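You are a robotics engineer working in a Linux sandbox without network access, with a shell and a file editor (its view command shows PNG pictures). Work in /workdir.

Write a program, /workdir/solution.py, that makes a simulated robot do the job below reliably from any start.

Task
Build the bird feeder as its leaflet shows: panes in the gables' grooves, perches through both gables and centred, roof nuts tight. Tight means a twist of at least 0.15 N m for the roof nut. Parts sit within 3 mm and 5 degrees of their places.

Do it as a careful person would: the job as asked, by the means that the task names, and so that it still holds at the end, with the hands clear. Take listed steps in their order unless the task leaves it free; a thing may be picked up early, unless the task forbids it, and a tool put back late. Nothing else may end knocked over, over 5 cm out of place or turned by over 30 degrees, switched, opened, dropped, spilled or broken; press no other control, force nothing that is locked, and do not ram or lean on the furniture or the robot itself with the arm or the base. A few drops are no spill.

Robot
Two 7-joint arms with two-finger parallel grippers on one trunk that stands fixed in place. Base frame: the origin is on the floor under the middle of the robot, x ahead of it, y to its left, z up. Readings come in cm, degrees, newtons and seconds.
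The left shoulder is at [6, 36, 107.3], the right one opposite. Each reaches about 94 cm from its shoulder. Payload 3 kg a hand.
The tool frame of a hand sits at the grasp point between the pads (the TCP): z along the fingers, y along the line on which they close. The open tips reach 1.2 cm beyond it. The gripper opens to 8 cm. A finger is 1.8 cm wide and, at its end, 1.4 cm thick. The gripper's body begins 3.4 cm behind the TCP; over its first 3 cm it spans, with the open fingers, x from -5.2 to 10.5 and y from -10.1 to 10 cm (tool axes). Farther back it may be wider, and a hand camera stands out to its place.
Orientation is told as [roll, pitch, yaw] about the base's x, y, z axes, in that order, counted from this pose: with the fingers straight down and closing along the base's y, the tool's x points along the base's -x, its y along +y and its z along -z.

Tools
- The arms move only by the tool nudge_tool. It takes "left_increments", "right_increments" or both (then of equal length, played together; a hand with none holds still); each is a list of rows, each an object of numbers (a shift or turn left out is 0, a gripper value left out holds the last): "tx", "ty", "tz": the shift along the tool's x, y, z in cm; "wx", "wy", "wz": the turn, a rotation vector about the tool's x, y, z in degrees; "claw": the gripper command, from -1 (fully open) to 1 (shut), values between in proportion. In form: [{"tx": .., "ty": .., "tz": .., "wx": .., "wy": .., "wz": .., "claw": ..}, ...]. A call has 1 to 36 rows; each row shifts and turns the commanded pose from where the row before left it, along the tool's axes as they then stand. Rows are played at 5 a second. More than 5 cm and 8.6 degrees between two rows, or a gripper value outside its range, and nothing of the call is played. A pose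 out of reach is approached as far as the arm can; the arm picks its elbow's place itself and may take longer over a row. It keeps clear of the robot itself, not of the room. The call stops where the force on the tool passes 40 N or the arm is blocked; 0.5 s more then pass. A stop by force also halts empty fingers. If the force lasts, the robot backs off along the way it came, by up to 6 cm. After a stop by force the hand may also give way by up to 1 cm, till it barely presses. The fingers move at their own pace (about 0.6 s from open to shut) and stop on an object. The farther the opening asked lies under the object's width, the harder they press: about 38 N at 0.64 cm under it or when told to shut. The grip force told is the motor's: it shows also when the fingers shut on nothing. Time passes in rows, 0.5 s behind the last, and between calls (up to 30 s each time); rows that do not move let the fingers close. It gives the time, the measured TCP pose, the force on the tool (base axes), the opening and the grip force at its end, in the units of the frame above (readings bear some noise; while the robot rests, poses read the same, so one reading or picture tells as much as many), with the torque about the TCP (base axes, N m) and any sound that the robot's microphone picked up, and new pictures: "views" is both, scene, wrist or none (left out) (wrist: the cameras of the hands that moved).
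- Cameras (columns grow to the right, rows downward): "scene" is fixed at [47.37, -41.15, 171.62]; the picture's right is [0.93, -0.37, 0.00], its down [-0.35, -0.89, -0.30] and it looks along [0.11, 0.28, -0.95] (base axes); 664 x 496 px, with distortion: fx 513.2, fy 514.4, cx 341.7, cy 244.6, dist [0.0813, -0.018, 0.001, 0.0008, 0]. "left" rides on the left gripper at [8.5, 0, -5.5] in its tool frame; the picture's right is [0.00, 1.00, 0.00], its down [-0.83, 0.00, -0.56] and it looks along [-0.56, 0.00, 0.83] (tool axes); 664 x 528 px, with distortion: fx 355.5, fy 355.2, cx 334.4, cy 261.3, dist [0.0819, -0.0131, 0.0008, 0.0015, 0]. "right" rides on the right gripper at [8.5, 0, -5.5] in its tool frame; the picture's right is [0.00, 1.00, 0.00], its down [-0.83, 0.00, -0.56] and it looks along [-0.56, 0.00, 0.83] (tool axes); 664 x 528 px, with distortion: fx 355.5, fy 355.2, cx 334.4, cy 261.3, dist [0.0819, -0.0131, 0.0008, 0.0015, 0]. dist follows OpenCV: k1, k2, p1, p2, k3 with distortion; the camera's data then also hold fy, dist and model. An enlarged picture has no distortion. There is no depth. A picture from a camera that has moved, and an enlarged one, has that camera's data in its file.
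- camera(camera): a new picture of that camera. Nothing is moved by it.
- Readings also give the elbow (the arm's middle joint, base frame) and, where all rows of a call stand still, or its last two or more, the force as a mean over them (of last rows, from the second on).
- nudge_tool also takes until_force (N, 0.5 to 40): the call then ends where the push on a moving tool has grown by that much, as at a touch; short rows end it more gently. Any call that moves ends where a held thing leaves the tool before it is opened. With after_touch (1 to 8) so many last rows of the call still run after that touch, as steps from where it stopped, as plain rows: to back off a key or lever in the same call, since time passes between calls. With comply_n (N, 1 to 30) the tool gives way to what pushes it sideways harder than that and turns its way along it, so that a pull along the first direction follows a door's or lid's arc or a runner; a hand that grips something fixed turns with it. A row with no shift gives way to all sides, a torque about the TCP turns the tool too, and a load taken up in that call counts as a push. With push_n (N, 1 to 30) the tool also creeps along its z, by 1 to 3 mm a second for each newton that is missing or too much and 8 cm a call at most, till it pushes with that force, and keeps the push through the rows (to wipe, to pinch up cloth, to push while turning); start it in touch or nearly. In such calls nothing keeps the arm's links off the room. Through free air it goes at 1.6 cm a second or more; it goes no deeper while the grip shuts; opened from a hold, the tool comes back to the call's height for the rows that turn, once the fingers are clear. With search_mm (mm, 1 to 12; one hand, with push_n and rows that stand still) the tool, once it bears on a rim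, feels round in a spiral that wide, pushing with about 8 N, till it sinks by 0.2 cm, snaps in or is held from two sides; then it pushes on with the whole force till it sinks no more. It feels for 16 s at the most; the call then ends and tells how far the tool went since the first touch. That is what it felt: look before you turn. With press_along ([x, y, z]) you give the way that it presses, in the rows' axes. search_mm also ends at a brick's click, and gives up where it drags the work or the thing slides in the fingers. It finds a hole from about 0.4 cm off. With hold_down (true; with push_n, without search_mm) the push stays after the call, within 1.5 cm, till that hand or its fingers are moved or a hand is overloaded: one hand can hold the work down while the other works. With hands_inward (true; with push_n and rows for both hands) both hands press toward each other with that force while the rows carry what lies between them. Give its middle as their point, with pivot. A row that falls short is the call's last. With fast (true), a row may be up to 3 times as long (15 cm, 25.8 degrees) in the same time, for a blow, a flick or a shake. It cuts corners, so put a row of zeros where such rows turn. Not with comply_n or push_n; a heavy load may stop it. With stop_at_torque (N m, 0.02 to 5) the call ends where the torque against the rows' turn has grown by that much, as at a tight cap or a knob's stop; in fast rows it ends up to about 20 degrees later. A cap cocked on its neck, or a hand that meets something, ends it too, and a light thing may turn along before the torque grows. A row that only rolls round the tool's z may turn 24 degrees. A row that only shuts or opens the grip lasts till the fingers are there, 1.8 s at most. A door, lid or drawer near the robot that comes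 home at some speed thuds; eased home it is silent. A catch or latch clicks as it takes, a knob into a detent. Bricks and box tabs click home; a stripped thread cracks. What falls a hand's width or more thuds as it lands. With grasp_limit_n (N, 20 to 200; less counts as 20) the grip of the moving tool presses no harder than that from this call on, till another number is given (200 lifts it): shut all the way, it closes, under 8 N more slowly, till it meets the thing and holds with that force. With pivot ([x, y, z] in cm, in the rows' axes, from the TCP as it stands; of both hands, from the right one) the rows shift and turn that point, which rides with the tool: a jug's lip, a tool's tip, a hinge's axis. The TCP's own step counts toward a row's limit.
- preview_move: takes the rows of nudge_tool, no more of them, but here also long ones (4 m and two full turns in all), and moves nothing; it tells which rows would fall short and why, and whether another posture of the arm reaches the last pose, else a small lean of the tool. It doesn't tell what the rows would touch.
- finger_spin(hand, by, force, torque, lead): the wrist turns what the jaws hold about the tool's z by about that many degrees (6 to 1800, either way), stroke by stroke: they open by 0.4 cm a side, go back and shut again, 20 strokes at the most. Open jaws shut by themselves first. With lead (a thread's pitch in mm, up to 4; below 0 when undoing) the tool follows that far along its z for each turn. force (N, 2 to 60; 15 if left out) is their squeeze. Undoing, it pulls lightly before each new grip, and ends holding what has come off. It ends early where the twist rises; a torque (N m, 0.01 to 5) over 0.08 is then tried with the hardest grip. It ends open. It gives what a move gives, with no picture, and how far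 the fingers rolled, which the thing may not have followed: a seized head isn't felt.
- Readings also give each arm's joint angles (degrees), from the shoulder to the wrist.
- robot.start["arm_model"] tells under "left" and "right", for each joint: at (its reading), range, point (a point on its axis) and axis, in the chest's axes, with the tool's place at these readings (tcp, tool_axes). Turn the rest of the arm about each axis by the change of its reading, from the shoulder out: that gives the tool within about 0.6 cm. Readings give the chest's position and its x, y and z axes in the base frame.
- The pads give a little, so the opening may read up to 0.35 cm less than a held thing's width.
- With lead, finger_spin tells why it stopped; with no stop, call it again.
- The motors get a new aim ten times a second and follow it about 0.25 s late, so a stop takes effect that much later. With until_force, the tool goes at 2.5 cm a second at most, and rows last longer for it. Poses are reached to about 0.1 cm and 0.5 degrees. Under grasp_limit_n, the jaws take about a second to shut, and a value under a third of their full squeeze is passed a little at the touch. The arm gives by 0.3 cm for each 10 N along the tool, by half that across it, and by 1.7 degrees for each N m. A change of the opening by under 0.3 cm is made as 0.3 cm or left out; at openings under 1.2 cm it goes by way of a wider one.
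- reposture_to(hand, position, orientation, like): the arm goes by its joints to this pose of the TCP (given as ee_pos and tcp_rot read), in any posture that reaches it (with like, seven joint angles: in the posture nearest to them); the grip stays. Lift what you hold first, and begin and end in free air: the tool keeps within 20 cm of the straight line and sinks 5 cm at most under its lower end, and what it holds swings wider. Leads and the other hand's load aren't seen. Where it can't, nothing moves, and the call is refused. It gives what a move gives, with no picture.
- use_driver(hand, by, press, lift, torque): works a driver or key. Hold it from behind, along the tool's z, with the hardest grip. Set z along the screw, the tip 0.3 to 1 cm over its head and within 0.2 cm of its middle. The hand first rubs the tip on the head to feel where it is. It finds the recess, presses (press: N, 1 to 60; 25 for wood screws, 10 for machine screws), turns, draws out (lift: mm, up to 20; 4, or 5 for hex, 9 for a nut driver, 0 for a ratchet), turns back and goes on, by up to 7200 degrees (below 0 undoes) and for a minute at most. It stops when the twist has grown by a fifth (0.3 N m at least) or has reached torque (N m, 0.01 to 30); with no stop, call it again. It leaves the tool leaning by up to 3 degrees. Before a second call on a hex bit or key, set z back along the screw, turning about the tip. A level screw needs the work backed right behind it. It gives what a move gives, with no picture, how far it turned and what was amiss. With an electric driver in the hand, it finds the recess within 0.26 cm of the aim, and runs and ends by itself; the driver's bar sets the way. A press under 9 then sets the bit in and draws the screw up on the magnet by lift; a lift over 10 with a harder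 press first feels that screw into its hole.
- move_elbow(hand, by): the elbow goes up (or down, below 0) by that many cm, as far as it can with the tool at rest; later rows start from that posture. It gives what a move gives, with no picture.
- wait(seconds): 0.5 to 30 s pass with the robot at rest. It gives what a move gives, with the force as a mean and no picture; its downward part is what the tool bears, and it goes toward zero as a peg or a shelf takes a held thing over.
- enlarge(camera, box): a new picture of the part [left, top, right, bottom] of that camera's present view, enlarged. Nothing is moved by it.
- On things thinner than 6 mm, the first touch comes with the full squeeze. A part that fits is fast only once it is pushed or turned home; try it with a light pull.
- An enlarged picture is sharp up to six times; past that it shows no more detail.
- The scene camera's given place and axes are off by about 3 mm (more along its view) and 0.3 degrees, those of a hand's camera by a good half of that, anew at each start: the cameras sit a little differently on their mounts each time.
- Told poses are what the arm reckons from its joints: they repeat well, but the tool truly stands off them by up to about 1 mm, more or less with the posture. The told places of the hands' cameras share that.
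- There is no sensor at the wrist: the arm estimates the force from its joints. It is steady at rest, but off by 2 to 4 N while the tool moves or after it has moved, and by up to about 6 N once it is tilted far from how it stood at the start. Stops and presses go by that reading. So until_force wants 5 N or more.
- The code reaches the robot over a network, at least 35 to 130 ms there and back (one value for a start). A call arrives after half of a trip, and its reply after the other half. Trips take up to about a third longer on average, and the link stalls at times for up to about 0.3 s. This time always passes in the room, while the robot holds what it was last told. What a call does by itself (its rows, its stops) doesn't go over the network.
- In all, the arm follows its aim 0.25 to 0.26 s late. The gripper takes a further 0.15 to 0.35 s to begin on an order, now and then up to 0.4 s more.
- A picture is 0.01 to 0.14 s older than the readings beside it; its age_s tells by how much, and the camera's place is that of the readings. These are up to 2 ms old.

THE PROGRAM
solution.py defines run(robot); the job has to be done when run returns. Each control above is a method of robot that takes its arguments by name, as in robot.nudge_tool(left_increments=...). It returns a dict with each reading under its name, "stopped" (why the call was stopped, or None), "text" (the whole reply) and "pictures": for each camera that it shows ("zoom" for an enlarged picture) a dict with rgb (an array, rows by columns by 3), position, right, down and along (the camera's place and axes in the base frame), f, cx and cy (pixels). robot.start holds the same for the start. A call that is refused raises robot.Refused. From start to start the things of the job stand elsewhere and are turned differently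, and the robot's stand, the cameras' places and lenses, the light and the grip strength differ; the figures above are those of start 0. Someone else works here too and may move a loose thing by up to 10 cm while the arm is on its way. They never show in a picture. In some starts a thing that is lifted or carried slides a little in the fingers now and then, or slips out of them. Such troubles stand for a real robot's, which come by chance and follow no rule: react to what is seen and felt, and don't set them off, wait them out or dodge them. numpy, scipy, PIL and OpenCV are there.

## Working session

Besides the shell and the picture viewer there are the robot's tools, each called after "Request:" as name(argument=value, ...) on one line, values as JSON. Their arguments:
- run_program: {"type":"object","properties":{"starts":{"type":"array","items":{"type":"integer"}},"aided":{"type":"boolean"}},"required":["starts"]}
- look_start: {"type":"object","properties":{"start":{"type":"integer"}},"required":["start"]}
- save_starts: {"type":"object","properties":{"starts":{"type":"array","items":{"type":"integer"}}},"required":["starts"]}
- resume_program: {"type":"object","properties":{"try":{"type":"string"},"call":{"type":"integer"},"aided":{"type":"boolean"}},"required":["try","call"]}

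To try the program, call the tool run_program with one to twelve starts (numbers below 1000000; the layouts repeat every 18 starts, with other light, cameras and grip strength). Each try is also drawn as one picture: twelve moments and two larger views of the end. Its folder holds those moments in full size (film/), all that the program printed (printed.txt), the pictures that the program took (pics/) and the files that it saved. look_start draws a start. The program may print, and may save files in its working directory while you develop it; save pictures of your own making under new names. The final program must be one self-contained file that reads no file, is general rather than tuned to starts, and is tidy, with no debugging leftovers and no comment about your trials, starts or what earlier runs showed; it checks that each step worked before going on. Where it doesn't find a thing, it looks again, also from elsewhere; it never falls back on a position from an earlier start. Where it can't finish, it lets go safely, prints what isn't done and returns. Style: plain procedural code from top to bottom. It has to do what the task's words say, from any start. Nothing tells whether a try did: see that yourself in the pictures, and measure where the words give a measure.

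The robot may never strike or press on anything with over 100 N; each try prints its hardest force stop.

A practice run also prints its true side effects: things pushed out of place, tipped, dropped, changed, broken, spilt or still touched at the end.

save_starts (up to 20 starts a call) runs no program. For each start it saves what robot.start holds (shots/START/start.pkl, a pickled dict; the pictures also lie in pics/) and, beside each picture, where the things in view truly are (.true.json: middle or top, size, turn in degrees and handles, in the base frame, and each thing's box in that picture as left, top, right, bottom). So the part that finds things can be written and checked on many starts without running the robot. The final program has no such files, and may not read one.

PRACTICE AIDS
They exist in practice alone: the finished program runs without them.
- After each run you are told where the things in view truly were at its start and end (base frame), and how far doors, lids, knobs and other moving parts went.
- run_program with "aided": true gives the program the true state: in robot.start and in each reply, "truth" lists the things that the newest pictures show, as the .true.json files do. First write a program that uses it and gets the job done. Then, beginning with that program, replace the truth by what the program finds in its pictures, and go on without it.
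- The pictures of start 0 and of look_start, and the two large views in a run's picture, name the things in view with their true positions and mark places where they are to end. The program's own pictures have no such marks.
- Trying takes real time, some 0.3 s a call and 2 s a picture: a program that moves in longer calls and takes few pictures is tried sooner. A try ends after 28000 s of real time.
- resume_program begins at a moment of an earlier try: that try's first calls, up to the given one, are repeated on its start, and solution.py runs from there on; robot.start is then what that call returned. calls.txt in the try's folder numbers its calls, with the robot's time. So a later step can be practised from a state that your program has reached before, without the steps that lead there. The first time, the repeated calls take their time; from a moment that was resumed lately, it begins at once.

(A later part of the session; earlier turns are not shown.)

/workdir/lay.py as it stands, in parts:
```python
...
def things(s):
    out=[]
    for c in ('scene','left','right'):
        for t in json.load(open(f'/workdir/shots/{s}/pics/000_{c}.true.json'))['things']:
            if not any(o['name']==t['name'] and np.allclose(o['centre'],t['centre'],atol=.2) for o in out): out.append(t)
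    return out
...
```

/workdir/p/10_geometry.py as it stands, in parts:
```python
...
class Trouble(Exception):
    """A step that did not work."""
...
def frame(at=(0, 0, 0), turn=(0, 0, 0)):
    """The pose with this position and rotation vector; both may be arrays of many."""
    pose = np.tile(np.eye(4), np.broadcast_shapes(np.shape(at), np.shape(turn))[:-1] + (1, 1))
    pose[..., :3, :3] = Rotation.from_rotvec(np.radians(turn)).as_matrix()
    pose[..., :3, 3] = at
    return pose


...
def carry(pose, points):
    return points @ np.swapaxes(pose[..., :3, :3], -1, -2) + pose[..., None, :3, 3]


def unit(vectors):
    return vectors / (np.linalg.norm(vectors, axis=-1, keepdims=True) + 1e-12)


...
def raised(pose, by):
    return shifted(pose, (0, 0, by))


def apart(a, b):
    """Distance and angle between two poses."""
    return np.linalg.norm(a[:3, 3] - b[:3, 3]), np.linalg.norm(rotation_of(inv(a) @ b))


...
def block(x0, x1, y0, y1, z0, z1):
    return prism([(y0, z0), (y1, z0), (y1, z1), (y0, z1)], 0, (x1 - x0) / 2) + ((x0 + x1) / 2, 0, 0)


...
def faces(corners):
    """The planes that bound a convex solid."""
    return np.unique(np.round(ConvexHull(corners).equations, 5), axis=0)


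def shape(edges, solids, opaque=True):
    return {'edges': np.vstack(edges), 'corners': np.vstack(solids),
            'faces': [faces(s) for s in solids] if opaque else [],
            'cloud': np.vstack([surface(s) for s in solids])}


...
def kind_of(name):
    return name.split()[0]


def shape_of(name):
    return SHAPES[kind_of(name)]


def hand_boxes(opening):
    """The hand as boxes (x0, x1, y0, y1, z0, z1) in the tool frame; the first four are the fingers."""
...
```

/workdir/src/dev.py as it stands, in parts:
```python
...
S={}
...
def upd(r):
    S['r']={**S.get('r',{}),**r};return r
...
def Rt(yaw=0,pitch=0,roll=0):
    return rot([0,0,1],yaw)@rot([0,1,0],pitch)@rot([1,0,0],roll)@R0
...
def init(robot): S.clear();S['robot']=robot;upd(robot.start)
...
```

```bash
cd /workdir; cat > p/20_vision.py <<'E'

# ---------------------------------------------------------------- fitting shapes to pictures
# A body is a rigid group whose pose is sought: (names, pivot, spread). The spread tells how far it may be
# off, as shifts along and turns about the pivot's axes.

def pixels(picture, local):
    """Where points that are given in the camera's frame lie in its picture."""
    return local[..., :2] / np.maximum(local[..., 2:], 0.5) * picture['f'] + (picture['cx'], picture['cy'])


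def project(picture, edges, to_camera):
    """Pixel, unit normal and place in the camera's frame of each edge sample."""
    local = carry(to_camera, edges[:, :3])
    along = edges[:, 3:6] @ np.swapaxes(to_camera[..., :3, :3], -1, -2)
    across = unit(np.cross(along, local))
    local = local + across * edges[:, 6:]
    return pixels(picture, local), unit(across[..., :2]), local


def inside(picture, spots, border=3):
    height, width = picture['rgb'].shape[:2]
    return np.all((spots > border) & (spots < (width - 1 - border, height - 1 - border)), axis=-1)


def lookup(image, spots):
    rows = np.clip(np.rint(spots[..., 1]), 0, image.shape[0] - 1).astype(int)
    return image[rows, np.clip(np.rint(spots[..., 0]), 0, image.shape[1] - 1).astype(int)]


def behind(points, eye, pose, solids, margin):
    """Which points the convex solids, grown by the margin, hide from the eye."""
    back = inv(pose)
    points, eye = carry(back, points), carry(back, eye[None])
    hidden = np.zeros(len(points), bool)
    for planes in solids:
        height = points @ planes[:, :3].T + planes[:, 3] - margin
        rise = (eye - points) @ planes[:, :3].T + 1e-9
        cross = -height / rise
        hidden |= np.where(rise < 0, cross, 0).max(axis=1).clip(0) < np.where(rise > 0, cross, 1).min(axis=1).clip(0, 1)
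    return hidden


def in_sight(picture, points, poses, name=None):
    """Which points are in the picture and hidden neither by a thing nor by a hand."""
    eye = picture['pose'][:3, 3]
    local = carry(inv(picture['pose']), points)
    seen = inside(picture, pixels(picture, local)) & (local[:, 2] > 2)
    blinds = [(pose, shape_of(other)['faces'], -0.02 if other == name else 0.02) for other, pose in poses.items()]
    for blind in blinds + picture['blinds']:
        seen[seen] = ~behind(points[seen], eye, *blind)
    return seen


def visible_edges(picture, name, poses):
    edges = shape_of(name)['edges']
    local = project(picture, edges, inv(picture['pose']) @ poses[name])[2]
    steep = np.abs(np.sum(unit(local) * (edges[:, 3:6] @ (inv(picture['pose']) @ poses[name])[:3, :3].T), axis=1))
    return edges[in_sight(picture, carry(picture['pose'], local), poses, name) & (steep < 0.97)]


def moved_edges(edges, pose):
    return np.hstack([carry(pose, edges[:, :3]), edges[:, 3:6] @ pose[:3, :3].T, edges[:, 6:]])


def edge_field(picture, blur):
    """The direction of the picture's edges as a doubled angle, weak and strong ones alike."""
    gx, gy = (cv2.Sobel(picture['smooth'], cv2.CV_32F, *order, scale=1 / 8) for order in ((1, 0), (0, 1)))
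    field = np.dstack([(gx * gx - gy * gy).sum(axis=2), (2 * gx * gy).sum(axis=2)])
    return cv2.GaussianBlur(field / (np.linalg.norm(field, axis=2, keepdims=True) + 25), (0, 0), max(blur, 0.7))


def agreement(picture, edges, poses, blur):
    """How well the edges lie on the picture's for each of many poses; blur is in cm."""
    edges = edges[::len(edges) // 220 + 1]
    spots, normal, local = project(picture, edges, inv(picture['pose']) @ poses)
    field = lookup(edge_field(picture, blur * picture['f'] / max(np.median(local[0, :, 2]), 5)), spots)
    nx, ny = normal[..., 0], normal[..., 1]
    return np.mean((field[..., 0] * (nx * nx - ny * ny) + field[..., 1] * 2 * nx * ny) * inside(picture, spots), axis=-1)


def rough_offset(pictures, body, poses):
    """The body's most likely offset, from random trials in a shrinking range."""
    names, pivot, spread = body
    views = [(p, np.vstack([moved_edges(visible_edges(p, n, poses), inv(pivot) @ poses[n]) for n in names]))
             for p in pictures]
    views = [(p, edges) for p, edges in views if len(edges) > 10]
    best = np.zeros((1, 6))
    for width, count in ((1, 900), (0.4, 450), (0.15, 300)) if views else ():
        trials = best[RANDOM.integers(len(best), size=count)] + RANDOM.normal(size=(count, 6)) * spread * width
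        trials[:len(best)] = best
        moves = pivot @ frame(trials[:, :3], trials[:, 3:])
        score = sum(agreement(p, edges, moves, 0.03 + 0.2 * width * max(spread[:3])) * len(edges) ** 0.5
                    for p, edges in views)
        best = trials[np.argsort(-score * (1 - 0.005 * np.sum((trials / spread) ** 2, axis=1)))[:5]]
    return best[0]


def nearest_edges(picture, spots, normal, reach):
    """For each spot the offset along its normal to the best edge within reach (pixels), and its strength."""
    steps = np.arange(-reach - 2, reach + 2.01, 0.5)
    profile = 0
    for aside in (-2, 0, 2):
        at = (spots + aside * normal[:, ::-1] * (1, -1))[:, None] + normal[:, None] * steps[:, None]
        profile = profile + cv2.remap(picture['smooth'], at.astype(np.float32), None, cv2.INTER_CUBIC,
                                      borderMode=cv2.BORDER_REPLICATE) / 3
    slope = np.linalg.norm(profile[:, 2:] - profile[:, :-2], axis=2)
    before, here, after, steps = slope[:, :-2], slope[:, 1:-1], slope[:, 2:], steps[2:-2]
    merit = np.where((here >= before) & (here > after), np.sqrt(here) * np.exp(-1.5 * (steps / reach) ** 2), 0)
    pick = np.arange(len(spots)), merit.argmax(axis=1)
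    bend = np.minimum(before[pick] - 2 * here[pick] + after[pick], -1e-6)
    offset = steps[pick[1]] + np.clip(0.25 * (before[pick] - after[pick]) / bend, -0.5, 0.5)
    return offset, np.where(merit[pick] > 0, here[pick], 0)


def match_edges(picture, name, poses, reach):
    """A thing's visible edge samples with the picture's edge that each belongs to and its weight."""
    edges = visible_edges(picture, name, poses)
    if len(edges) < 3:
        return None
    spots, normal, local = project(picture, edges, inv(picture['pose']) @ poses[name])
    scale = picture['f'] / np.median(local[:, 2])
    offset, strength = nearest_edges(picture, spots, normal, max(reach * scale, 2))
    return {'edges': edges, 'spots': spots + normal * offset[:, None], 'normal': normal,
            'weight': np.clip((strength - 2) / 6, 0, 1), 'hit': (np.abs(offset) < max(0.04 * scale, 0.9)) & (strength > 3.5)}


def fit(pictures, bodies, start=None):
    """Fits the bodies to the pictures; the camera of each station may be off by its picture's sway.

    Gives the poses of all things, the share of each thing's edges that was found, and the cameras' offsets.
    """
    start = dict(WORLD if start is None else start)
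    bodies = [(names, pivot, np.array(spread, float)) for names, pivot, spread in bodies]
    sways = {p['station']: p['sway'] for p in pictures}
    slots = {station: len(bodies) + i for i, station in enumerate(sways)}
    spread = np.concatenate([body[2] for body in bodies] + [np.repeat(sway, 3) for sway in sways.values()])
    offsets = np.zeros((len(spread) // 6, 6))
    offsets[:len(bodies)] = [rough_offset(pictures, body, start) for body in bodies]

    def placed():
        moves, poses = frame(offsets[:, :3], offsets[:, 3:]), dict(start)
        for move, (names, pivot, _) in zip(moves, bodies):
            poses.update({name: pivot @ move @ inv(pivot) @ start[name] for name in names})
        return poses, [dict(p, pose=p['pose'] @ moves[slots[p['station']]]) for p in pictures], moves

    for reach in (0.25, 0.18, 0.12, 0.08, 0.08):
        poses, views, moves = placed()
        matches = [(v, b, name, match_edges(view, name, poses, reach))
                   for v, view in enumerate(views) for b, body in enumerate(bodies) for name in body[0]]
        matches = [match for match in matches if match[3]]
        for _ in range(3):
            poses, views, moves = placed()
            stiffness, pull = np.diag(spread ** -2), -offsets.ravel() / spread ** 2
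            for v, b, name, match in matches:
                to_camera = inv(views[v]['pose'])
                spots, _, local = project(views[v], match['edges'], to_camera @ poses[name])
                miss = np.sum((match['spots'] - spots) * match['normal'], axis=1) * local[:, 2] / views[v]['f']
                way = np.column_stack([match['normal'], -np.sum(match['normal'] * local[:, :2], axis=1) / local[:, 2]])
                axes = to_camera @ bodies[b][1] @ moves[b]
                change = np.zeros((len(miss),) + offsets.shape)
                change[:, b] = np.hstack([way @ axes[:3, :3], np.radians(np.cross(local - axes[:3, 3], way) @ axes[:3, :3])])
                change[:, slots[views[v]['station']]] = -np.hstack([way, np.radians(np.cross(local, way))])
                change = change.reshape(len(miss), -1)
                weight = match['weight'] / (1 + (miss / (reach / 4)) ** 2) / 0.05 ** 2
                stiffness += change.T @ (change * weight[:, None])
                pull += change.T @ (miss * weight)
            offsets += np.linalg.solve(stiffness, pull).reshape(-1, 6)
    poses, views, moves = placed()
    found = {}
    for name in (name for body in bodies for name in body[0]):
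        hits = np.concatenate([[]] + [match['hit'] for _, _, other, match in matches if other == name])
        found[name] = hits.sum() / max(len(hits), 30)
    return poses, found, {station: moves[slot] for station, slot in slots.items()}


# ---------------------------------------------------------------- finding things on the table

CELL = 0.5
GRID = np.stack(np.meshgrid(np.arange(38, 104, CELL), np.arange(-72, 36, CELL), [TABLE], indexing='ij'), -1)[:, :, 0]

# Hue against the table's, as the logarithms of red and of blue over green.
HUES = {'floor': (0.34, -0.53), 'ramp': (0.37, -0.6), 'gable': (0.37, -0.57), 'perch': (0.42, -0.5),
        'roof': (0.8, -0.35), 'bar': (0.14, -0.21), 'nut': (0.28, -0.85), 'fence': (-0.2, -0.07),
        'pane': (0, -0.2), 'rack': (0.15, -0.32), 'rest': (0.18, -0.32)}


def hue_map(picture):
    """The hue of each pixel against that of the table."""
    level = np.log(picture['smooth'] + 8)
    hue = level[..., [0, 2]] - level[..., [1]]
    spots = pixels(picture, carry(inv(picture['pose']), GRID.reshape(-1, 3)))
    samples = lookup(hue, spots[inside(picture, spots)])
    blueness = samples[:, 1] - samples[:, 0]
    return hue - np.median(samples[blueness > np.percentile(blueness, 95) - 0.1], axis=0)


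def map_table(pictures):
    """Notes the outline of the table top."""
    bare = np.zeros(GRID.shape[:2], np.uint8)
    for picture in pictures:
        spots = pixels(picture, carry(inv(picture['pose']), GRID))
        bare |= inside(picture, spots) & (np.linalg.norm(lookup(picture['hue'], spots), axis=-1) < 0.1)
    count, labels, stats, _ = cv2.connectedComponentsWithStats(cv2.morphologyEx(bare, cv2.MORPH_OPEN, np.ones((3, 3))))
    if count < 2 or stats[1:, 4].max() < 1500:
        raise Trouble('the table is not seen')
    top = np.zeros_like(bare)
    cv2.fillConvexPoly(top, cv2.convexHull(cv2.findNonZero(np.uint8(labels == 1 + stats[1:, 4].argmax()))), 1)
    STATE['top'] = top > 0
    STATE['rim'] = cv2.distanceTransform(top, cv2.DIST_L2, 5) * CELL


def map_clutter(pictures):
    """Notes where something stands on the table that has no part in the job."""
    bare, covered = np.zeros((2,) + GRID.shape[:2], bool)
    for picture in pictures:
        seen = in_sight(picture, GRID.reshape(-1, 3), WORLD).reshape(bare.shape)
        plain = np.linalg.norm(lookup(picture['hue'], pixels(picture, carry(inv(picture['pose']), GRID))), axis=-1) < 0.13
        bare |= seen & plain
        covered |= seen & ~plain
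    clutter = cv2.morphologyEx(np.uint8(covered & ~bare & (STATE['rim'] > 1)), cv2.MORPH_OPEN, np.ones((6, 6))) > 0
    STATE['clutter'] = np.vstack([GRID[::2, ::2][clutter[::2, ::2]] + (0, 0, z) for z in (0.5, 3, 5.5, 8.3)])


def likely_poses(group, pictures):
    """The best few poses on the table for a group, which maps names to poses in a frame on the table top."""
    above = {'pose': raised(DOWN, 200), 'f': 1, 'cx': 9, 'cy': 9, 'rgb': np.zeros((19, 19)), 'blinds': []}
    edges = np.vstack([moved_edges(visible_edges(above, name, group), pose) for name, pose in group.items()])
    marks, hues = [], []
    for name, pose in group.items():
        cloud = carry(pose, shape_of(name)['cloud'])
        cloud = cloud[in_sight(above, cloud, group, name) & (cloud[:, 2] < 8)]
        marks.append(cloud[np.linspace(0, len(cloud) - 1, 36 // len(group)).astype(int)])
        hues += [HUES[kind_of(name)]] * len(marks[-1])
    marks = np.vstack(marks)
    middle = marks.mean(axis=0) * (1, 1, 0)
    marks = marks + (middle - marks) * (0.1, 0.1, 0)
    step = CELL if np.ptp(marks[:, :2], axis=0).min() < 6 else 2 * CELL
    cells = GRID[::int(step / CELL), ::int(step / CELL)][STATE['top'][::int(step / CELL), ::int(step / CELL)]]
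    yaws = np.arange(0, 360, np.clip(50 * step / np.abs(marks[:, :2]).max(), 4, 30))
    found = []
    for picture in pictures:
        to_camera = inv(picture['pose'])
        colour = np.empty((len(yaws), len(cells)))
        for i, yaw in enumerate(yaws):
            spots = pixels(picture, carry(to_camera, cells)[:, None] + carry(frame(turn=(0, 0, yaw)), marks) @ to_camera[:3, :3].T)
            near = np.sum((lookup(picture['hue'], spots) - hues) ** 2, axis=-1)
            colour[i] = np.mean(np.exp(-near / 0.15 ** 2) * inside(picture, spots), axis=1)
        best = np.unravel_index(np.argsort(-colour, axis=None)[:6000], colour.shape)
        poses = frame(cells[best[1]], np.outer(yaws[best[0]], (0, 0, 1)))
        score = np.concatenate([agreement(picture, edges, some, 0.4 * step) for some in np.array_split(poses, 4)])
        found += zip(score * (0.3 + colour[best]), poses)
    found.sort(key=lambda entry: -entry[0])
    chosen = []
    for _, pose in found[:3000]:
        if len(chosen) < 4 and all(np.linalg.norm(pose[:3, 3] - other[:3, 3]) > 2 for other in chosen):
            chosen.append(pose)
    return chosen

E
cat > t_find.py <<'E'
import sys,time,pickle
for f in ('10_geometry','20_vision'): exec(open(f'/workdir/p/{f}.py').read())
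import lay
np.set_printoptions(precision=2,suppress=True,linewidth=200)
def prep(d):
    p=dict(d['pic']);r=d['read'];h=d['hand']
    T=np.eye(4);T[:3,:3]=Rotation.from_euler('xyz',r[h+'_tcp_rot'],degrees=True).as_matrix();T=T@DOWN;T[:3,3]=r[h+'_ee_pos']
    C=np.eye(4);C[:3,:3]=Rotation.from_matrix(np.array([p['right'],p['down'],p['along']]).T).as_matrix();C[:3,3]=carry(T,np.array([[8.5,0,-5.5]]))[0]
    p.update(pose=C,smooth=cv2.GaussianBlur(p['rgb'].astype(np.float32),(0,0),.9),blinds=[(T,[faces(block(*b)) for b in hand_boxes(8)[:4]],.1)],station=id(d),sway=(.1,.12))
    p['hue']=hue_map(p);return p
TN={'floor':'feeder floor','roof':'roof','ramp':'seed ramp','bar':'hanger bar','nut':'roof nut','rest':'dowel rest','rack':'board rack','perch':'perch'}
ims=[]
for s in map(int,sys.argv[1:]):
    D=pickle.load(open(f'runs/008_start{s}/survey.pkl','rb'));pics=[prep(D[k]) for k in ('L0','R0')];map_table(pics);WORLD.clear();tr=lay.things(s%18)
    rack={'rack':frame(),**{n:frame((x,0,.6),(0,0,90)) for n,x in RACK_SLOTS.items()}}
    for g in (rack,{'roof':frame()},{'floor':frame()},{'rest':frame(),'perch 1':frame((0,2.1,1.61)),'perch 2':frame((0,-2.1,1.61))},{'ramp':frame()},{'bar':frame()},{'nut':frame()}):
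        t=time.time();c=likely_poses(g,pics);n0=list(g)[0];out=[];t1=time.time()-t;best=None
        for T in c:
            po,fo,_=fit(pics,[(list(g),T,(.5,.5,.02,.05,.05,3))],{**WORLD,**{n:T@v for n,v in g.items()}})
            e=min([np.linalg.norm(po[n0][:2,3]-x['centre'][:2]) for x in tr if x['name']==TN[n0]]+[99]);q=np.mean(list(fo.values()));out.append(f'{e:5.1f}/{q:.2f}')
            if best is None or q>best[0]: best=(q,po)
        WORLD.update(best[1]);print(s,n0,*out,f't {t1:.1f} {time.time()-t:.1f}')
    map_clutter(pics);im=np.dstack([STATE['top']*120]*3).astype(np.uint8)
    for n,T in list(WORLD.items())+[(None,None)]:
        P=carry(T,shape_of(n)['cloud']) if n else STATE['clutter'];ij=np.rint((P[:,:2]-GRID[0,0,:2])/CELL).astype(int);im[ij[:,0],ij[:,1]]=(0,255,0) if n else (0,0,255)
    ims.append(cv2.resize(im[::-1,::-1],None,fx=2,fy=2,interpolation=0))
while len(ims)%3: ims.append(ims[0]*0)
cv2.imwrite('pics/a.png',np.vstack([np.hstack(ims[i:i+3]) for i in range(0,len(ims),3)]))
E
python t_find.py 18 19 20 22 23 25
```

```text
18 rack   0.1/0.77   4.7/0.38   0.4/0.55  20.6/0.20 t 4.5 7.6
18 roof   0.4/0.85   0.4/0.84   0.5/0.81   3.0/0.57 t 3.2 5.2
18 floor   0.1/0.93   0.3/0.76   0.1/0.93   0.4/0.70 t 2.9 5.0
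18 rest   0.3/0.65   0.6/0.59   1.4/0.54  26.3/0.36 t 12.7 14.5
18 ramp   0.2/0.82  23.0/0.52  20.4/0.00  25.3/0.03 t 10.4 11.1
18 bar   0.5/0.50  23.3/0.16  28.9/0.26  25.4/0.15 t 10.6 11.8
18 nut   0.3/0.63   0.3/0.67  33.8/0.50  34.0/0.28 t 2.7 3.7
19 rack   0.1/0.81   5.3/0.43   1.4/0.38   0.1/0.81 t 4.1 7.3
19 roof   0.3/0.99   0.2/0.99   2.0/0.42   0.3/0.99 t 3.2 5.0
19 floor   0.2/0.81   0.3/0.81   0.5/0.74   0.2/0.94 t 3.0 5.1
19 rest   0.1/0.74   1.3/0.55  27.4/0.39  25.8/0.35 t 13.8 15.8
19 ramp   0.1/0.96  21.2/0.00   1.4/0.53  24.6/0.00 t 12.7 13.6
19 bar   0.2/0.70  54.1/0.29  34.2/0.32  31.4/0.10 t 12.0 13.2
19 nut   0.2/0.99   0.2/0.75  14.8/0.70  14.6/0.71 t 2.7 3.4
20 rack   0.1/0.84   5.2/0.36   1.8/0.41   0.7/0.45 t 3.6 6.0
20 roof   0.3/0.99   1.6/0.66   3.6/0.60   0.6/0.44 t 2.8 4.6
20 floor   0.2/0.77   0.6/0.72   0.2/0.67   2.4/0.47 t 3.1 5.5
20 rest   0.3/0.74   0.9/0.64   2.1/0.59  29.4/0.41 t 16.0 18.3
20 ramp   0.4/0.80  40.9/0.44  24.1/0.48  20.0/0.53 t 14.9 16.6
20 bar  31.9/0.38  28.5/0.16  60.5/0.17  27.6/0.18 t 13.5 14.5
20 nut   0.5/0.60   0.4/0.65  31.8/0.03  31.6/0.00 t 3.2 3.9
22 rack   0.2/0.81   5.9/0.43   0.3/0.70   0.3/0.74 t 4.9 8.2
22 roof   0.2/0.95   1.0/0.69   2.4/0.58   0.1/0.95 t 3.6 5.7
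22 floor   0.2/0.99   0.2/0.96   0.7/0.87   0.3/0.79 t 2.5 3.9
22 rest   0.2/0.75   1.2/0.57  28.1/0.45  24.8/0.27 t 12.5 14.5
22 ramp   0.3/0.88  24.7/0.00  26.8/0.56  23.4/0.00 t 12.1 12.7
22 bar  32.0/0.21  29.7/0.06  31.8/0.18  58.2/0.00 t 9.7 10.2
22 nut   0.4/0.67   0.2/0.91  26.8/0.43  32.5/0.00 t 2.1 2.8
23 rack  99.0/0.87  99.0/0.43  99.0/0.44  99.0/0.42 t 3.9 6.6
23 roof   0.1/0.97   1.5/0.69   2.9/0.59   8.1/0.31 t 2.7 4.0
23 floor   0.0/0.99   0.1/0.98   1.4/0.67   2.3/0.52 t 2.0 3.3
23 rest   0.0/0.76   1.3/0.58  23.4/0.29   1.2/0.62 t 9.3 10.6
23 ramp   0.1/0.90  34.5/0.53  25.1/0.00   1.2/0.67 t 7.9 8.6
23 bar  26.2/0.40  26.6/0.60   0.0/0.86  28.2/0.32 t 8.0 8.9
23 nut   0.0/0.88   0.2/0.96  14.1/0.77  18.3/0.03 t 1.9 2.5
25 rack   0.1/0.88   2.4/0.38   4.7/0.38   0.7/0.39 t 2.7 4.6
25 roof   0.2/0.97   0.3/0.97   0.8/0.70   1.9/0.59 t 2.0 3.2
25 floor   0.2/0.96   0.3/0.96   1.2/0.58   0.2/0.50 t 1.9 3.3
25 rest   0.3/0.70   1.5/0.52   1.0/0.51  23.3/0.26 t 9.3 10.6
25 ramp   0.4/0.90  21.5/0.00   0.9/0.69  44.8/0.37 t 7.9 8.6
25 bar  32.4/0.36  32.5/0.46  32.6/0.37  42.8/0.44 t 7.7 8.6
25 nut   0.4/0.97   0.2/0.88  23.4/0.30  17.1/0.00 t 2.0 2.5
```

```bash
cd /workdir; python - <<'E'
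s=open('p/20_vision.py').read()
i=s.index('def likely_poses')
s=s[:i]+'''def colour_map(picture, name):
    """How well each pixel's hue suits the thing; what belongs to known things counts less."""
    suits = np.exp(-np.sum((picture['hue'] - HUES[kind_of(name)]) ** 2, axis=-1) / 0.16 ** 2)
    taken = np.zeros(suits.shape, np.uint8)
    for other, pose in WORLD.items():
        corners = shape_of(other)['corners'][:8 if other == 'floor' else None]
        spots = pixels(picture, carry(inv(picture['pose']) @ pose, corners))
        cv2.fillConvexPoly(taken, cv2.convexHull(np.rint(spots).astype(np.int32)), 1)
    return np.pad(np.where(taken, 0.25 * suits, suits)[1:-1, 1:-1], 1).astype(np.float32)


def likely_poses(group, pictures):
    """The best few poses for a group, each with the share of it that has the right hue there.

    The group maps names to poses in a frame that lies on the table top.
    """
    above = {'pose': raised(DOWN, 200), 'f': 1, 'cx': 9, 'cy': 9, 'rgb': np.zeros((19, 19)), 'blinds': []}
    edges = np.vstack([moved_edges(visible_edges(above, name, group), pose) for name, pose in group.items()])
    marks = {}
    for name, pose in group.items():
        cloud = carry(pose, shape_of(name)['cloud'])
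        cloud = cloud[in_sight(above, cloud, group, name) & (cloud[:, 2] < 8)]
        middle = pose[:3, 3] if kind_of(name) == 'perch' else cloud.mean(axis=0)
        marks[name] = (0.85 * cloud + 0.15 * middle)[RANDOM.permutation(len(cloud))[:36 // len(group)]]
    every = np.vstack(list(marks.values()))
    stride = 1 if np.ptp(every[:, :2], axis=0).min() < 6 else 2
    cells = GRID[::stride, ::stride][STATE['top'][::stride, ::stride]]
    turns = frame(turn=np.outer(np.arange(0, 360, np.clip(25 * stride / np.abs(every[:, :2]).max(), 4, 30)), (0, 0, 1)))
    found = []
    for picture in pictures:
        to_camera, suits = inv(picture['pose']), {name: colour_map(picture, name) for name in group}
        wide = cv2.dilate(np.max(list(suits.values()), axis=0), np.ones((int(picture['f'] / 25) | 1,) * 2))
        near = cells[lookup(wide, pixels(picture, carry(to_camera, cells + (0, 0, every[:, 2].mean())))) > 0.3]
        if not len(near):
            continue
        centres = carry(to_camera, near)[:, None]
        colour = np.array([sum(lookup(suits[name], pixels(picture, centres + carry(turn, some) @ to_camera[:3, :3].T)).sum(axis=1)
                               for name, some in marks.items()) for turn in turns]) / len(every)
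        best = np.unravel_index(np.argsort(-colour, axis=None)[:4000], colour.shape)
        poses = frame(near[best[1]]) @ turns[best[0]]
        found += zip(agreement(picture, edges, poses, 0.2 * stride) * (0.2 + colour[best]), colour[best], poses)
    found.sort(key=lambda entry: -entry[0])
    chosen = []
    for score, colour, pose in found[:2000]:
        if len(chosen) < 3 and score > 0.5 * found[0][0] and all(apart(pose, other)[0] > 1.2 for _, other in chosen):
            chosen.append((colour, pose))
    return chosen

'''
open('p/20_vision.py','w').write(s)
s=open('t_find.py').read()
s=s.replace("for T in c:","for col,T in c:").replace("q=np.mean(list(fo.values()));out.append(f'{e:5.1f}/{q:.2f}')","q=np.mean(list(fo.values()));out.append(f'{e:5.1f}/{q:.2f}/{col:.2f}');q*=.2+col")
s=s.replace("{'nut':frame()})","{'nut 1':frame()},{'nut 2':frame()})").replace("TN[n0]","TN[kind_of(n0)]")
open('t_find.py','w').write(s)
E
python t_find.py 18 19 20 21 22 23 24 25 26 | awk '{printf "%s%s", $0, (NR%2? "  |  ":"\n")}'
```

```text
18 rack   0.1/0.83/0.71   0.7/0.39/0.63   0.3/0.58/0.56 t 1.4 2.9  |  18 roof   0.3/0.84/0.89   0.3/0.84/0.82   0.2/0.84/0.78 t 0.5 1.4
18 floor   0.1/0.93/0.94   0.0/0.93/0.96   0.1/0.93/0.88 t 0.5 1.6  |  18 rest   0.3/0.65/0.64   0.2/0.65/0.63   0.3/0.65/0.51 t 1.8 2.9
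18 ramp   0.2/0.83/0.91   0.6/0.77/0.77   0.3/0.83/0.71 t 0.5 1.3  |  18 bar  24.0/0.12/0.98  25.4/0.15/1.00  30.6/0.19/0.99 t 1.5 2.0
18 nut 1   0.4/0.66/0.50   0.3/0.68/0.50 t 0.1 0.6  |  18 nut 2   0.4/0.66/0.42   0.1/0.86/0.18 t 0.1 0.6
19 rack   0.2/0.77/0.68   0.2/0.76/0.45   0.1/0.81/0.67 t 1.2 2.8  |  19 roof   0.3/0.99/0.77   0.2/0.99/0.79   0.3/0.76/0.81 t 0.6 1.6
19 floor   0.2/0.81/0.86   0.2/0.81/0.92   0.3/0.81/0.88 t 0.6 1.8  |  19 rest   0.1/0.75/0.69   0.2/0.70/0.66   1.3/0.39/0.62 t 2.0 3.2
19 ramp   0.1/0.97/0.75   0.2/0.96/0.75   0.1/0.65/0.69 t 0.6 1.6  |  19 bar  34.3/0.32/0.99  34.5/0.18/0.97  32.7/0.22/1.00 t 1.6 2.1
19 nut 1   0.2/0.99/0.46   0.2/0.72/0.48 t 0.1 0.5  |  19 nut 2   0.2/0.80/0.52 t 0.1 0.4
20 rack   0.0/0.84/0.64   0.4/0.56/0.47 t 1.3 2.3  |  20 roof   0.3/0.99/0.71   0.2/0.99/0.69   0.2/0.99/0.73 t 0.5 1.6
20 floor   0.2/0.77/0.92   0.6/0.72/0.82   0.4/0.79/0.83 t 0.6 1.7  |  20 rest   0.3/0.74/0.66   0.2/0.74/0.53   1.1/0.65/0.58 t 1.9 3.2
20 ramp   0.4/0.80/0.85   0.5/0.80/0.74  41.0/0.46/0.71 t 0.6 1.3  |  20 bar  31.1/0.12/0.99  31.7/0.29/0.98  27.7/0.22/0.96 t 1.8 2.3
20 nut 1   0.5/0.61/0.60   0.4/0.66/0.56 t 0.2 0.7  |  20 nut 2   0.5/0.58/0.61 t 0.1 0.4
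21 rack   0.1/0.91/0.63   0.1/0.88/0.62   0.2/0.91/0.60 t 1.3 3.0  |  21 roof   0.3/0.98/0.75   0.2/0.98/0.76   0.2/0.98/0.77 t 0.6 1.6
21 floor   0.1/0.96/0.91   0.1/0.96/0.91   0.1/0.96/0.94 t 0.6 1.8  |  21 rest   0.1/0.75/0.65   1.3/0.52/0.67   0.1/0.74/0.53 t 1.9 3.1
21 ramp   0.1/0.92/0.85   0.0/0.93/0.78   1.5/0.71/0.75 t 0.6 1.5  |  21 bar  33.6/0.31/0.98  33.7/0.30/0.98  31.9/0.22/0.98 t 1.5 2.1
21 nut 1   0.0/0.93/0.78   0.2/0.96/0.58 t 0.1 0.6  |  21 nut 2   0.2/0.97/0.61 t 0.1 0.2
22 rack   0.2/0.74/0.74   0.3/0.77/0.66   0.3/0.73/0.52 t 1.4 3.8  |  22 roof   0.2/0.95/0.73   0.1/0.95/0.76   0.1/0.95/0.66 t 0.7 2.1
22 floor   0.2/0.99/0.83   0.2/0.99/0.84   0.2/0.99/0.82 t 0.7 2.0  |  22 rest   0.2/0.75/0.64   0.2/0.75/0.67   1.3/0.60/0.60 t 2.1 3.4
22 ramp   0.2/0.88/0.80   0.2/0.88/0.70   0.1/0.66/0.83 t 0.5 1.5  |  22 bar  32.1/0.16/0.99  35.4/0.27/0.99  30.9/0.15/0.98 t 1.5 2.0
22 nut 1   0.4/0.67/0.60   0.2/0.91/0.55 t 0.2 0.7  |  22 nut 2   0.4/0.65/0.61   0.4/0.64/0.24 t 0.1 0.6
23 rack  99.0/0.87/0.63  99.0/0.88/0.61  99.0/0.81/0.61 t 1.4 3.0  |  23 roof   0.1/0.97/0.74   0.1/0.97/0.83   0.1/0.97/0.66 t 0.6 1.6
23 floor   0.0/0.99/0.91   0.0/0.99/0.88   0.0/0.99/0.83 t 0.6 1.7  |  23 rest   0.0/0.76/0.67   1.2/0.58/0.65   1.2/0.61/0.66 t 1.9 3.2
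23 ramp   0.1/0.90/0.87   0.0/0.90/0.83   1.3/0.68/0.79 t 0.6 1.6  |  23 bar  34.2/0.18/0.99  63.2/0.00/0.99  64.2/0.00/0.99 t 1.8 2.0
23 nut 1   0.0/0.89/0.76 t 0.1 0.4  |  23 nut 2   0.2/0.96/0.53 t 0.1 0.2
24 rack   0.2/0.88/0.68   0.1/0.88/0.64 t 1.4 2.6  |  24 roof   0.3/0.99/0.80   0.3/0.99/0.81   0.3/0.99/0.75 t 0.5 1.5
24 floor   0.2/0.96/0.88   0.2/0.96/0.95   0.2/0.96/0.87 t 0.6 1.8  |  24 rest   0.3/0.77/0.63   0.9/0.59/0.57   1.4/0.59/0.61 t 1.7 2.9
24 ramp   0.3/0.95/0.83   0.4/0.95/0.79   0.9/0.68/0.66 t 0.5 1.2  |  24 bar  35.4/0.26/0.99  37.2/0.29/0.97  35.5/0.28/0.94 t 1.4 1.9
24 nut 1   0.2/0.94/0.59   0.3/0.96/0.51 t 0.1 0.5  |  24 nut 2   0.3/0.95/0.50 t 0.1 0.4
25 rack   0.1/0.88/0.58   0.1/0.88/0.53   0.1/0.88/0.55 t 1.2 2.8  |  25 roof   0.2/0.97/0.78   0.3/0.97/0.76   0.3/0.97/0.78 t 0.5 1.4
25 floor   0.2/0.96/0.93   0.2/0.96/0.88   0.3/0.96/0.84 t 0.7 2.0  |  25 rest   0.4/0.70/0.61   0.3/0.71/0.59   0.4/0.70/0.60 t 1.8 3.0
25 ramp   0.4/0.90/0.83   0.3/0.89/0.82   0.5/0.89/0.72 t 0.6 1.4  |  25 bar  35.4/0.31/0.98  33.7/0.25/0.99  37.0/0.46/0.99 t 1.5 2.0
25 nut 1   0.4/0.95/0.45   0.2/0.89/0.17 t 0.2 0.5  |  25 nut 2   0.2/0.89/0.17 t 0.1 0.2
26 rack   0.2/0.85/0.71   0.2/0.90/0.59   0.1/0.89/0.46 t 1.3 2.7  |  26 roof   0.3/0.88/0.84   0.2/0.88/0.86   0.1/0.88/0.79 t 0.6 1.5
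26 floor   0.1/0.94/0.90   0.1/0.94/0.91   0.0/0.94/0.86 t 0.5 1.7  |  26 rest   0.1/0.71/0.62   1.1/0.56/0.70   0.1/0.71/0.56 t 1.7 2.8
26 ramp   0.1/0.91/0.86   0.2/0.90/0.78   0.7/0.85/0.75 t 0.5 1.4  |  26 bar  34.1/0.30/0.98  32.2/0.26/0.96  27.7/0.15/0.95 t 1.3 1.8
26 nut 1   0.2/0.92/0.79   0.1/0.95/0.48 t 0.1 0.6  |  26 nut 2   0.2/0.95/0.45   0.2/0.80/0.18 t 0.1 0.5
```

View /workdir/pics/a.png

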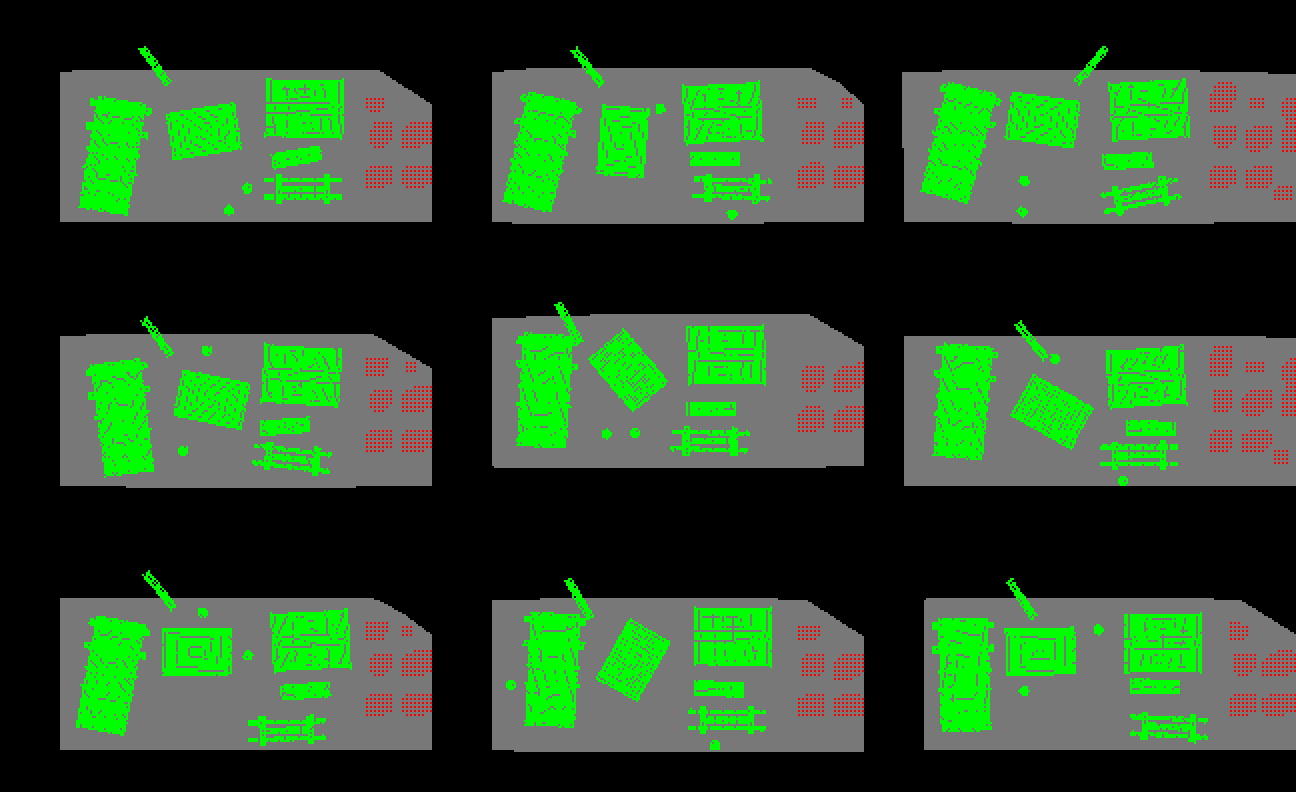

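```bash
cd /workdir; cat > src/e6.py <<'E'
def run(robot):
    init(robot);h='right';rng=np.random.default_rng(1)
    p,R=pose(h);aim=[p,R]
    def play(seq,tag,**kw):
        rows=[]
        for p,R in seq:
            d=aim[1].T@(p-aim[0]);w=np.degrees(Rot.from_matrix(aim[1].T@R).as_rotvec());rows.append(dict(zip(('tx','ty','tz','wx','wy','wz'),map(float,[*d,*w]))));aim[:]=p,R
        t0=S['r']['t'];upd(robot.nudge_tool(right_increments=rows,**kw));p1,R1=pose(h)
        print(f'{tag:12s}',np.round(p1-aim[0],2),np.round(np.degrees(Rot.from_matrix(R1@aim[1].T).as_rotvec()),1),round(S['r']['t']-t0,1),S['r']['stopped'] or '')
    def seg(p,R,n):
        p0,R0_=aim;rv=Rot.from_matrix(R@R0_.T).as_rotvec();return [(p0+(p-p0)*k/n,Rot.from_rotvec(rv*k/n).as_matrix()@R0_) for k in range(1,n+1)]
    for P,yaw in (([60,-25,100],0),([40,-15,95],170),([70,-30,97],90)):
        P=np.array(P,float);R=Rt(yaw)
        play(seg(P,R,25)+[(P,R)]*2,'big')
        play([(P,R)]*3,'still')
        Q=P+[.06,0,0];play([(Q,R)]*3,'.06')
        Q=P+[.06,.06,0];R=Rt(yaw+.3);play([(Q,R)]*3,'.06+.3deg')
        play([(Q+[0,0,.4],R)]*1+[(Q,R)]*3,'up/down')
        play([(Q+[0,0,.4],Rt(yaw+2.3))]*1+[(Q,R)]*3,'up/turn')
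        for k in range(3): Q=Q-[0,0,.6];play(seg(Q,R,3),'down .2',until_force=8)
        for k in range(2): Q=Q-[0,0,1.5];play(seg(Q,R,3),'down .5',until_force=8)
        for k in range(2): Q=Q+[3,0,0];play(seg(Q,R,6),'fwd .5',until_force=8)
        play([(Q,R)]*3,'still')
E
cat src/dev.py src/e6.py > solution.py
```

```text
(no output)
```

Request:
run_program(starts=[18])

```text
start 18: the program ran to its end; ended at 72 s after 42 calls; force stops 0; side effects: none; picture: runs/009_start18/film.png
truly, at the start (base frame, cm): feeder floor middle [70.9, -15.2, 82.3], turned -81.0 degrees; gable middle [71.0, 6.6, 80.6], turned -10.0 degrees; seed fence middle [52.5, 9.7, 76.2], turned -100.0 degrees; window pane middle [61.1, 8.2, 78.1], turned -100.0 degrees; perch middle [54.4, -39.7, 75.6], turned -90.0 degrees; gable middle [76.9, 5.6, 80.6], turned -10.0 degrees; seed fence middle [56.7, 9.0, 76.2], turned -100.0 degrees; window pane middle [65.6, 7.5, 78.1], turned -100.0 degrees; perch middle [58.6, -39.7, 75.6], turned -90.0 degrees; seed ramp middle [64.4, -38.2, 75.0], turned -80.0 degrees; roof middle [76.4, -40.2, 76.6], turned -91.0 degrees; hanger bar middle [60.9, -18.6, 76.0], turned -85.0 degrees; roof nut middle [51.1, -21.2, 74.9], turned 27.0 degrees; roof nut middle [56.5, -25.8, 74.9], turned 74.0 degrees; dowel rest middle [56.5, -39.7, 74.8], turned -90.0 degrees; board rack middle [64.7, 7.6, 75.5], turned -100.0 degrees
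truly, at the end (base frame, cm): feeder floor middle [70.9, -15.2, 82.3], turned -81.0 degrees; gable middle [71.0, 6.6, 80.6], turned -10.0 degrees; seed fence middle [52.5, 9.7, 76.2], turned -100.0 degrees; window pane middle [61.1, 8.2, 78.1], turned -100.0 degrees; perch middle [54.4, -39.7, 75.6], turned -90.0 degrees; gable middle [76.9, 5.6, 80.6], turned -10.0 degrees; seed fence middle [56.7, 9.0, 76.2], turned -100.0 degrees; window pane middle [65.6, 7.5, 78.1], turned -100.0 degrees; perch middle [58.6, -39.7, 75.6], turned -90.0 degrees; seed ramp middle [64.4, -38.2, 75.0], turned -80.0 degrees; roof middle [76.4, -40.2, 76.6], turned -91.0 degrees; hanger bar middle [60.9, -18.6, 76.0], turned -85.0 degrees; roof nut middle [51.1, -21.2, 74.9], turned 27.0 degrees; roof nut middle [56.5, -25.8, 74.9], turned 74.0 degrees; feeder leaflet middle [95.9, -17.0, 87.3], turned -90.0 degrees; dowel rest middle [56.5, -39.7, 74.8], turned -90.0 degrees
big          [-0.09 -0.01  0.02] [0.2 0.2 0.1] 6.0 
still        [-0.09 -0.01  0.03] [0.2 0.2 0.1] 1.3 
.06          [-0.07 -0.1   0.04] [0.2 0.2 0.1] 1.2 
.06+.3deg    [ 0.02 -0.06  0.04] [ 0.2  0.2 -0.2] 1.3 
up/down      [-0.04 -0.02 -0.03] [ 0.2  0.2 -0.2] 1.4 
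up/turn      [-0.04 -0.03 -0.01] [0.2 0.2 0.1] 1.4 
down .2      [-0.05 -0.02  0.05] [0.2 0.2 0.1] 1.3 
down .2      [-0.06 -0.03  0.03] [0.2 0.1 0.1] 1.2 
down .2      [-0.07 -0.02 -0.  ] [0.2 0.2 0.1] 1.3 
down .5      [-0.03 -0.01 -0.02] [0.3 0.2 0.1] 1.2 
down .5      [-0.03  0.01  0.01] [0.3 0.2 0.1] 1.3 
fwd .5       [-0.04 -0.05 -0.03] [0.3 0.2 0.1] 1.8 
fwd .5       [-0.07  0.04 -0.  ] [0.3 0.2 0.1] 1.9 
still        [-0.05  0.03  0.02] [0.3 0.2 0.1] 1.3 
big          [-0.09 -0.05  0.03] [ 0.   0.1 -0. ] 6.0 
still        [-0.08 -0.05  0.03] [ 0.   0.1 -0.1] 1.3 
.06          [-0.14 -0.05  0.03] [ 0.   0.1 -0.1] 1.2 
.06+.3deg    [-0.09 -0.05  0.01] [0.  0.1 0.1] 1.2 
up/down      [-0.09 -0.05 -0.02] [0.  0.1 0.1] 1.5 
up/turn      [-0.09 -0.05 -0.02] [ 0.1 -0.   0.1] 1.4 
down .2      [-0.12 -0.08  0.  ] [ 0.1 -0.   0.1] 1.3 
down .2      [-0.1  -0.07 -0.02] [0.1 0.1 0.1] 1.3 
down .2      [-0.12 -0.07 -0.05] [0.1 0.1 0.1] 1.3 
down .5      [-0.1  -0.06 -0.  ] [0.1 0.1 0.1] 1.3 
down .5      [-0.11 -0.04  0.01] [0.1 0.1 0.1] 1.2 
fwd .5       [-0.12 -0.02  0.02] [0.1 0.1 0.1] 1.9 
fwd .5       [-0.18 -0.09 -0.01] [0.1 0.1 0.1] 1.8 
still        [-0.2  -0.07 -0.01] [0.1 0.1 0.1] 1.2 
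big          [-0.09 -0.01 -0.13] [-0.   0.1  0.2] 6.1 
still        [-0.09 -0.02 -0.13] [-0.   0.1  0.2] 1.2 
.06          [-0.15 -0.02 -0.13] [-0.   0.1  0.2] 1.2 
.06+.3deg    [-0.15 -0.08 -0.13] [-0.   0.1 -0.1] 1.3 
up/down      [-0.06  0.   -0.1 ] [-0.   0.1 -0.1] 1.4 
up/turn      [-0.07 -0.02 -0.13] [-0.   0.1  0.2] 1.5 
down .2      [-0.06 -0.03 -0.09] [-0.   0.1  0.2] 1.2 
down .2      [-0.13  0.03 -0.12] [-0.   0.1  0.2] 1.2 
down .2      [-0.12  0.02 -0.09] [-0.   0.1  0.2] 1.3 
down .5      [-0.09  0.   -0.1 ] [-0.   0.1  0.2] 1.2 
down .5      [-0.11  0.02 -0.14] [-0.   0.1  0.2] 1.2 
fwd .5       [-0.09  0.05 -0.12] [-0.   0.1  0.2] 1.9 
fwd .5       [-0.1   0.01 -0.11] [-0.   0.1  0.2] 1.8 
still        [-0.1   0.01 -0.1 ] [-0.   0.1  0.2] 1.3
```

```bash
cd /workdir; cat runs/009_start18/printed.txt
```

```text
big          [-0.09 -0.01  0.02] [0.2 0.2 0.1] 6.0 
still        [-0.09 -0.01  0.03] [0.2 0.2 0.1] 1.3 
.06          [-0.07 -0.1   0.04] [0.2 0.2 0.1] 1.2 
.06+.3deg    [ 0.02 -0.06  0.04] [ 0.2  0.2 -0.2] 1.3 
up/down      [-0.04 -0.02 -0.03] [ 0.2  0.2 -0.2] 1.4 
up/turn      [-0.04 -0.03 -0.01] [0.2 0.2 0.1] 1.4 
down .2      [-0.05 -0.02  0.05] [0.2 0.2 0.1] 1.3 
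down .2      [-0.06 -0.03  0.03] [0.2 0.1 0.1] 1.2 
down .2      [-0.07 -0.02 -0.  ] [0.2 0.2 0.1] 1.3 
down .5      [-0.03 -0.01 -0.02] [0.3 0.2 0.1] 1.2 
down .5      [-0.03  0.01  0.01] [0.3 0.2 0.1] 1.3 
fwd .5       [-0.04 -0.05 -0.03] [0.3 0.2 0.1] 1.8 
fwd .5       [-0.07  0.04 -0.  ] [0.3 0.2 0.1] 1.9 
still        [-0.05  0.03  0.02] [0.3 0.2 0.1] 1.3 
big          [-0.09 -0.05  0.03] [ 0.   0.1 -0. ] 6.0 
still        [-0.08 -0.05  0.03] [ 0.   0.1 -0.1] 1.3 
.06          [-0.14 -0.05  0.03] [ 0.   0.1 -0.1] 1.2 
.06+.3deg    [-0.09 -0.05  0.01] [0.  0.1 0.1] 1.2 
up/down      [-0.09 -0.05 -0.02] [0.  0.1 0.1] 1.5 
up/turn      [-0.09 -0.05 -0.02] [ 0.1 -0.   0.1] 1.4 
down .2      [-0.12 -0.08  0.  ] [ 0.1 -0.   0.1] 1.3 
down .2      [-0.1  -0.07 -0.02] [0.1 0.1 0.1] 1.3 
down .2      [-0.12 -0.07 -0.05] [0.1 0.1 0.1] 1.3 
down .5      [-0.1  -0.06 -0.  ] [0.1 0.1 0.1] 1.3 
down .5      [-0.11 -0.04  0.01] [0.1 0.1 0.1] 1.2 
fwd .5       [-0.12 -0.02  0.02] [0.1 0.1 0.1] 1.9 
fwd .5       [-0.18 -0.09 -0.01] [0.1 0.1 0.1] 1.8 
still        [-0.2  -0.07 -0.01] [0.1 0.1 0.1] 1.2 
big          [-0.09 -0.01 -0.13] [-0.   0.1  0.2] 6.1 
still        [-0.09 -0.02 -0.13] [-0.   0.1  0.2] 1.2 
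.06          [-0.15 -0.02 -0.13] [-0.   0.1  0.2] 1.2 
.06+.3deg    [-0.15 -0.08 -0.13] [-0.   0.1 -0.1] 1.3 
up/down      [-0.06  0.   -0.1 ] [-0.   0.1 -0.1] 1.4 
up/turn      [-0.07 -0.02 -0.13] [-0.   0.1  0.2] 1.5 
down .2      [-0.06 -0.03 -0.09] [-0.   0.1  0.2] 1.2 
down .2      [-0.13  0.03 -0.12] [-0.   0.1  0.2] 1.2 
down .2      [-0.12  0.02 -0.09] [-0.   0.1  0.2] 1.3 
down .5      [-0.09  0.   -0.1 ] [-0.   0.1  0.2] 1.2 
down .5      [-0.11  0.02 -0.14] [-0.   0.1  0.2] 1.2 
fwd .5       [-0.09  0.05 -0.12] [-0.   0.1  0.2] 1.9 
fwd .5       [-0.1   0.01 -0.11] [-0.   0.1  0.2] 1.8 
still        [-0.1   0.01 -0.1 ] [-0.   0.1  0.2] 1.3 
```

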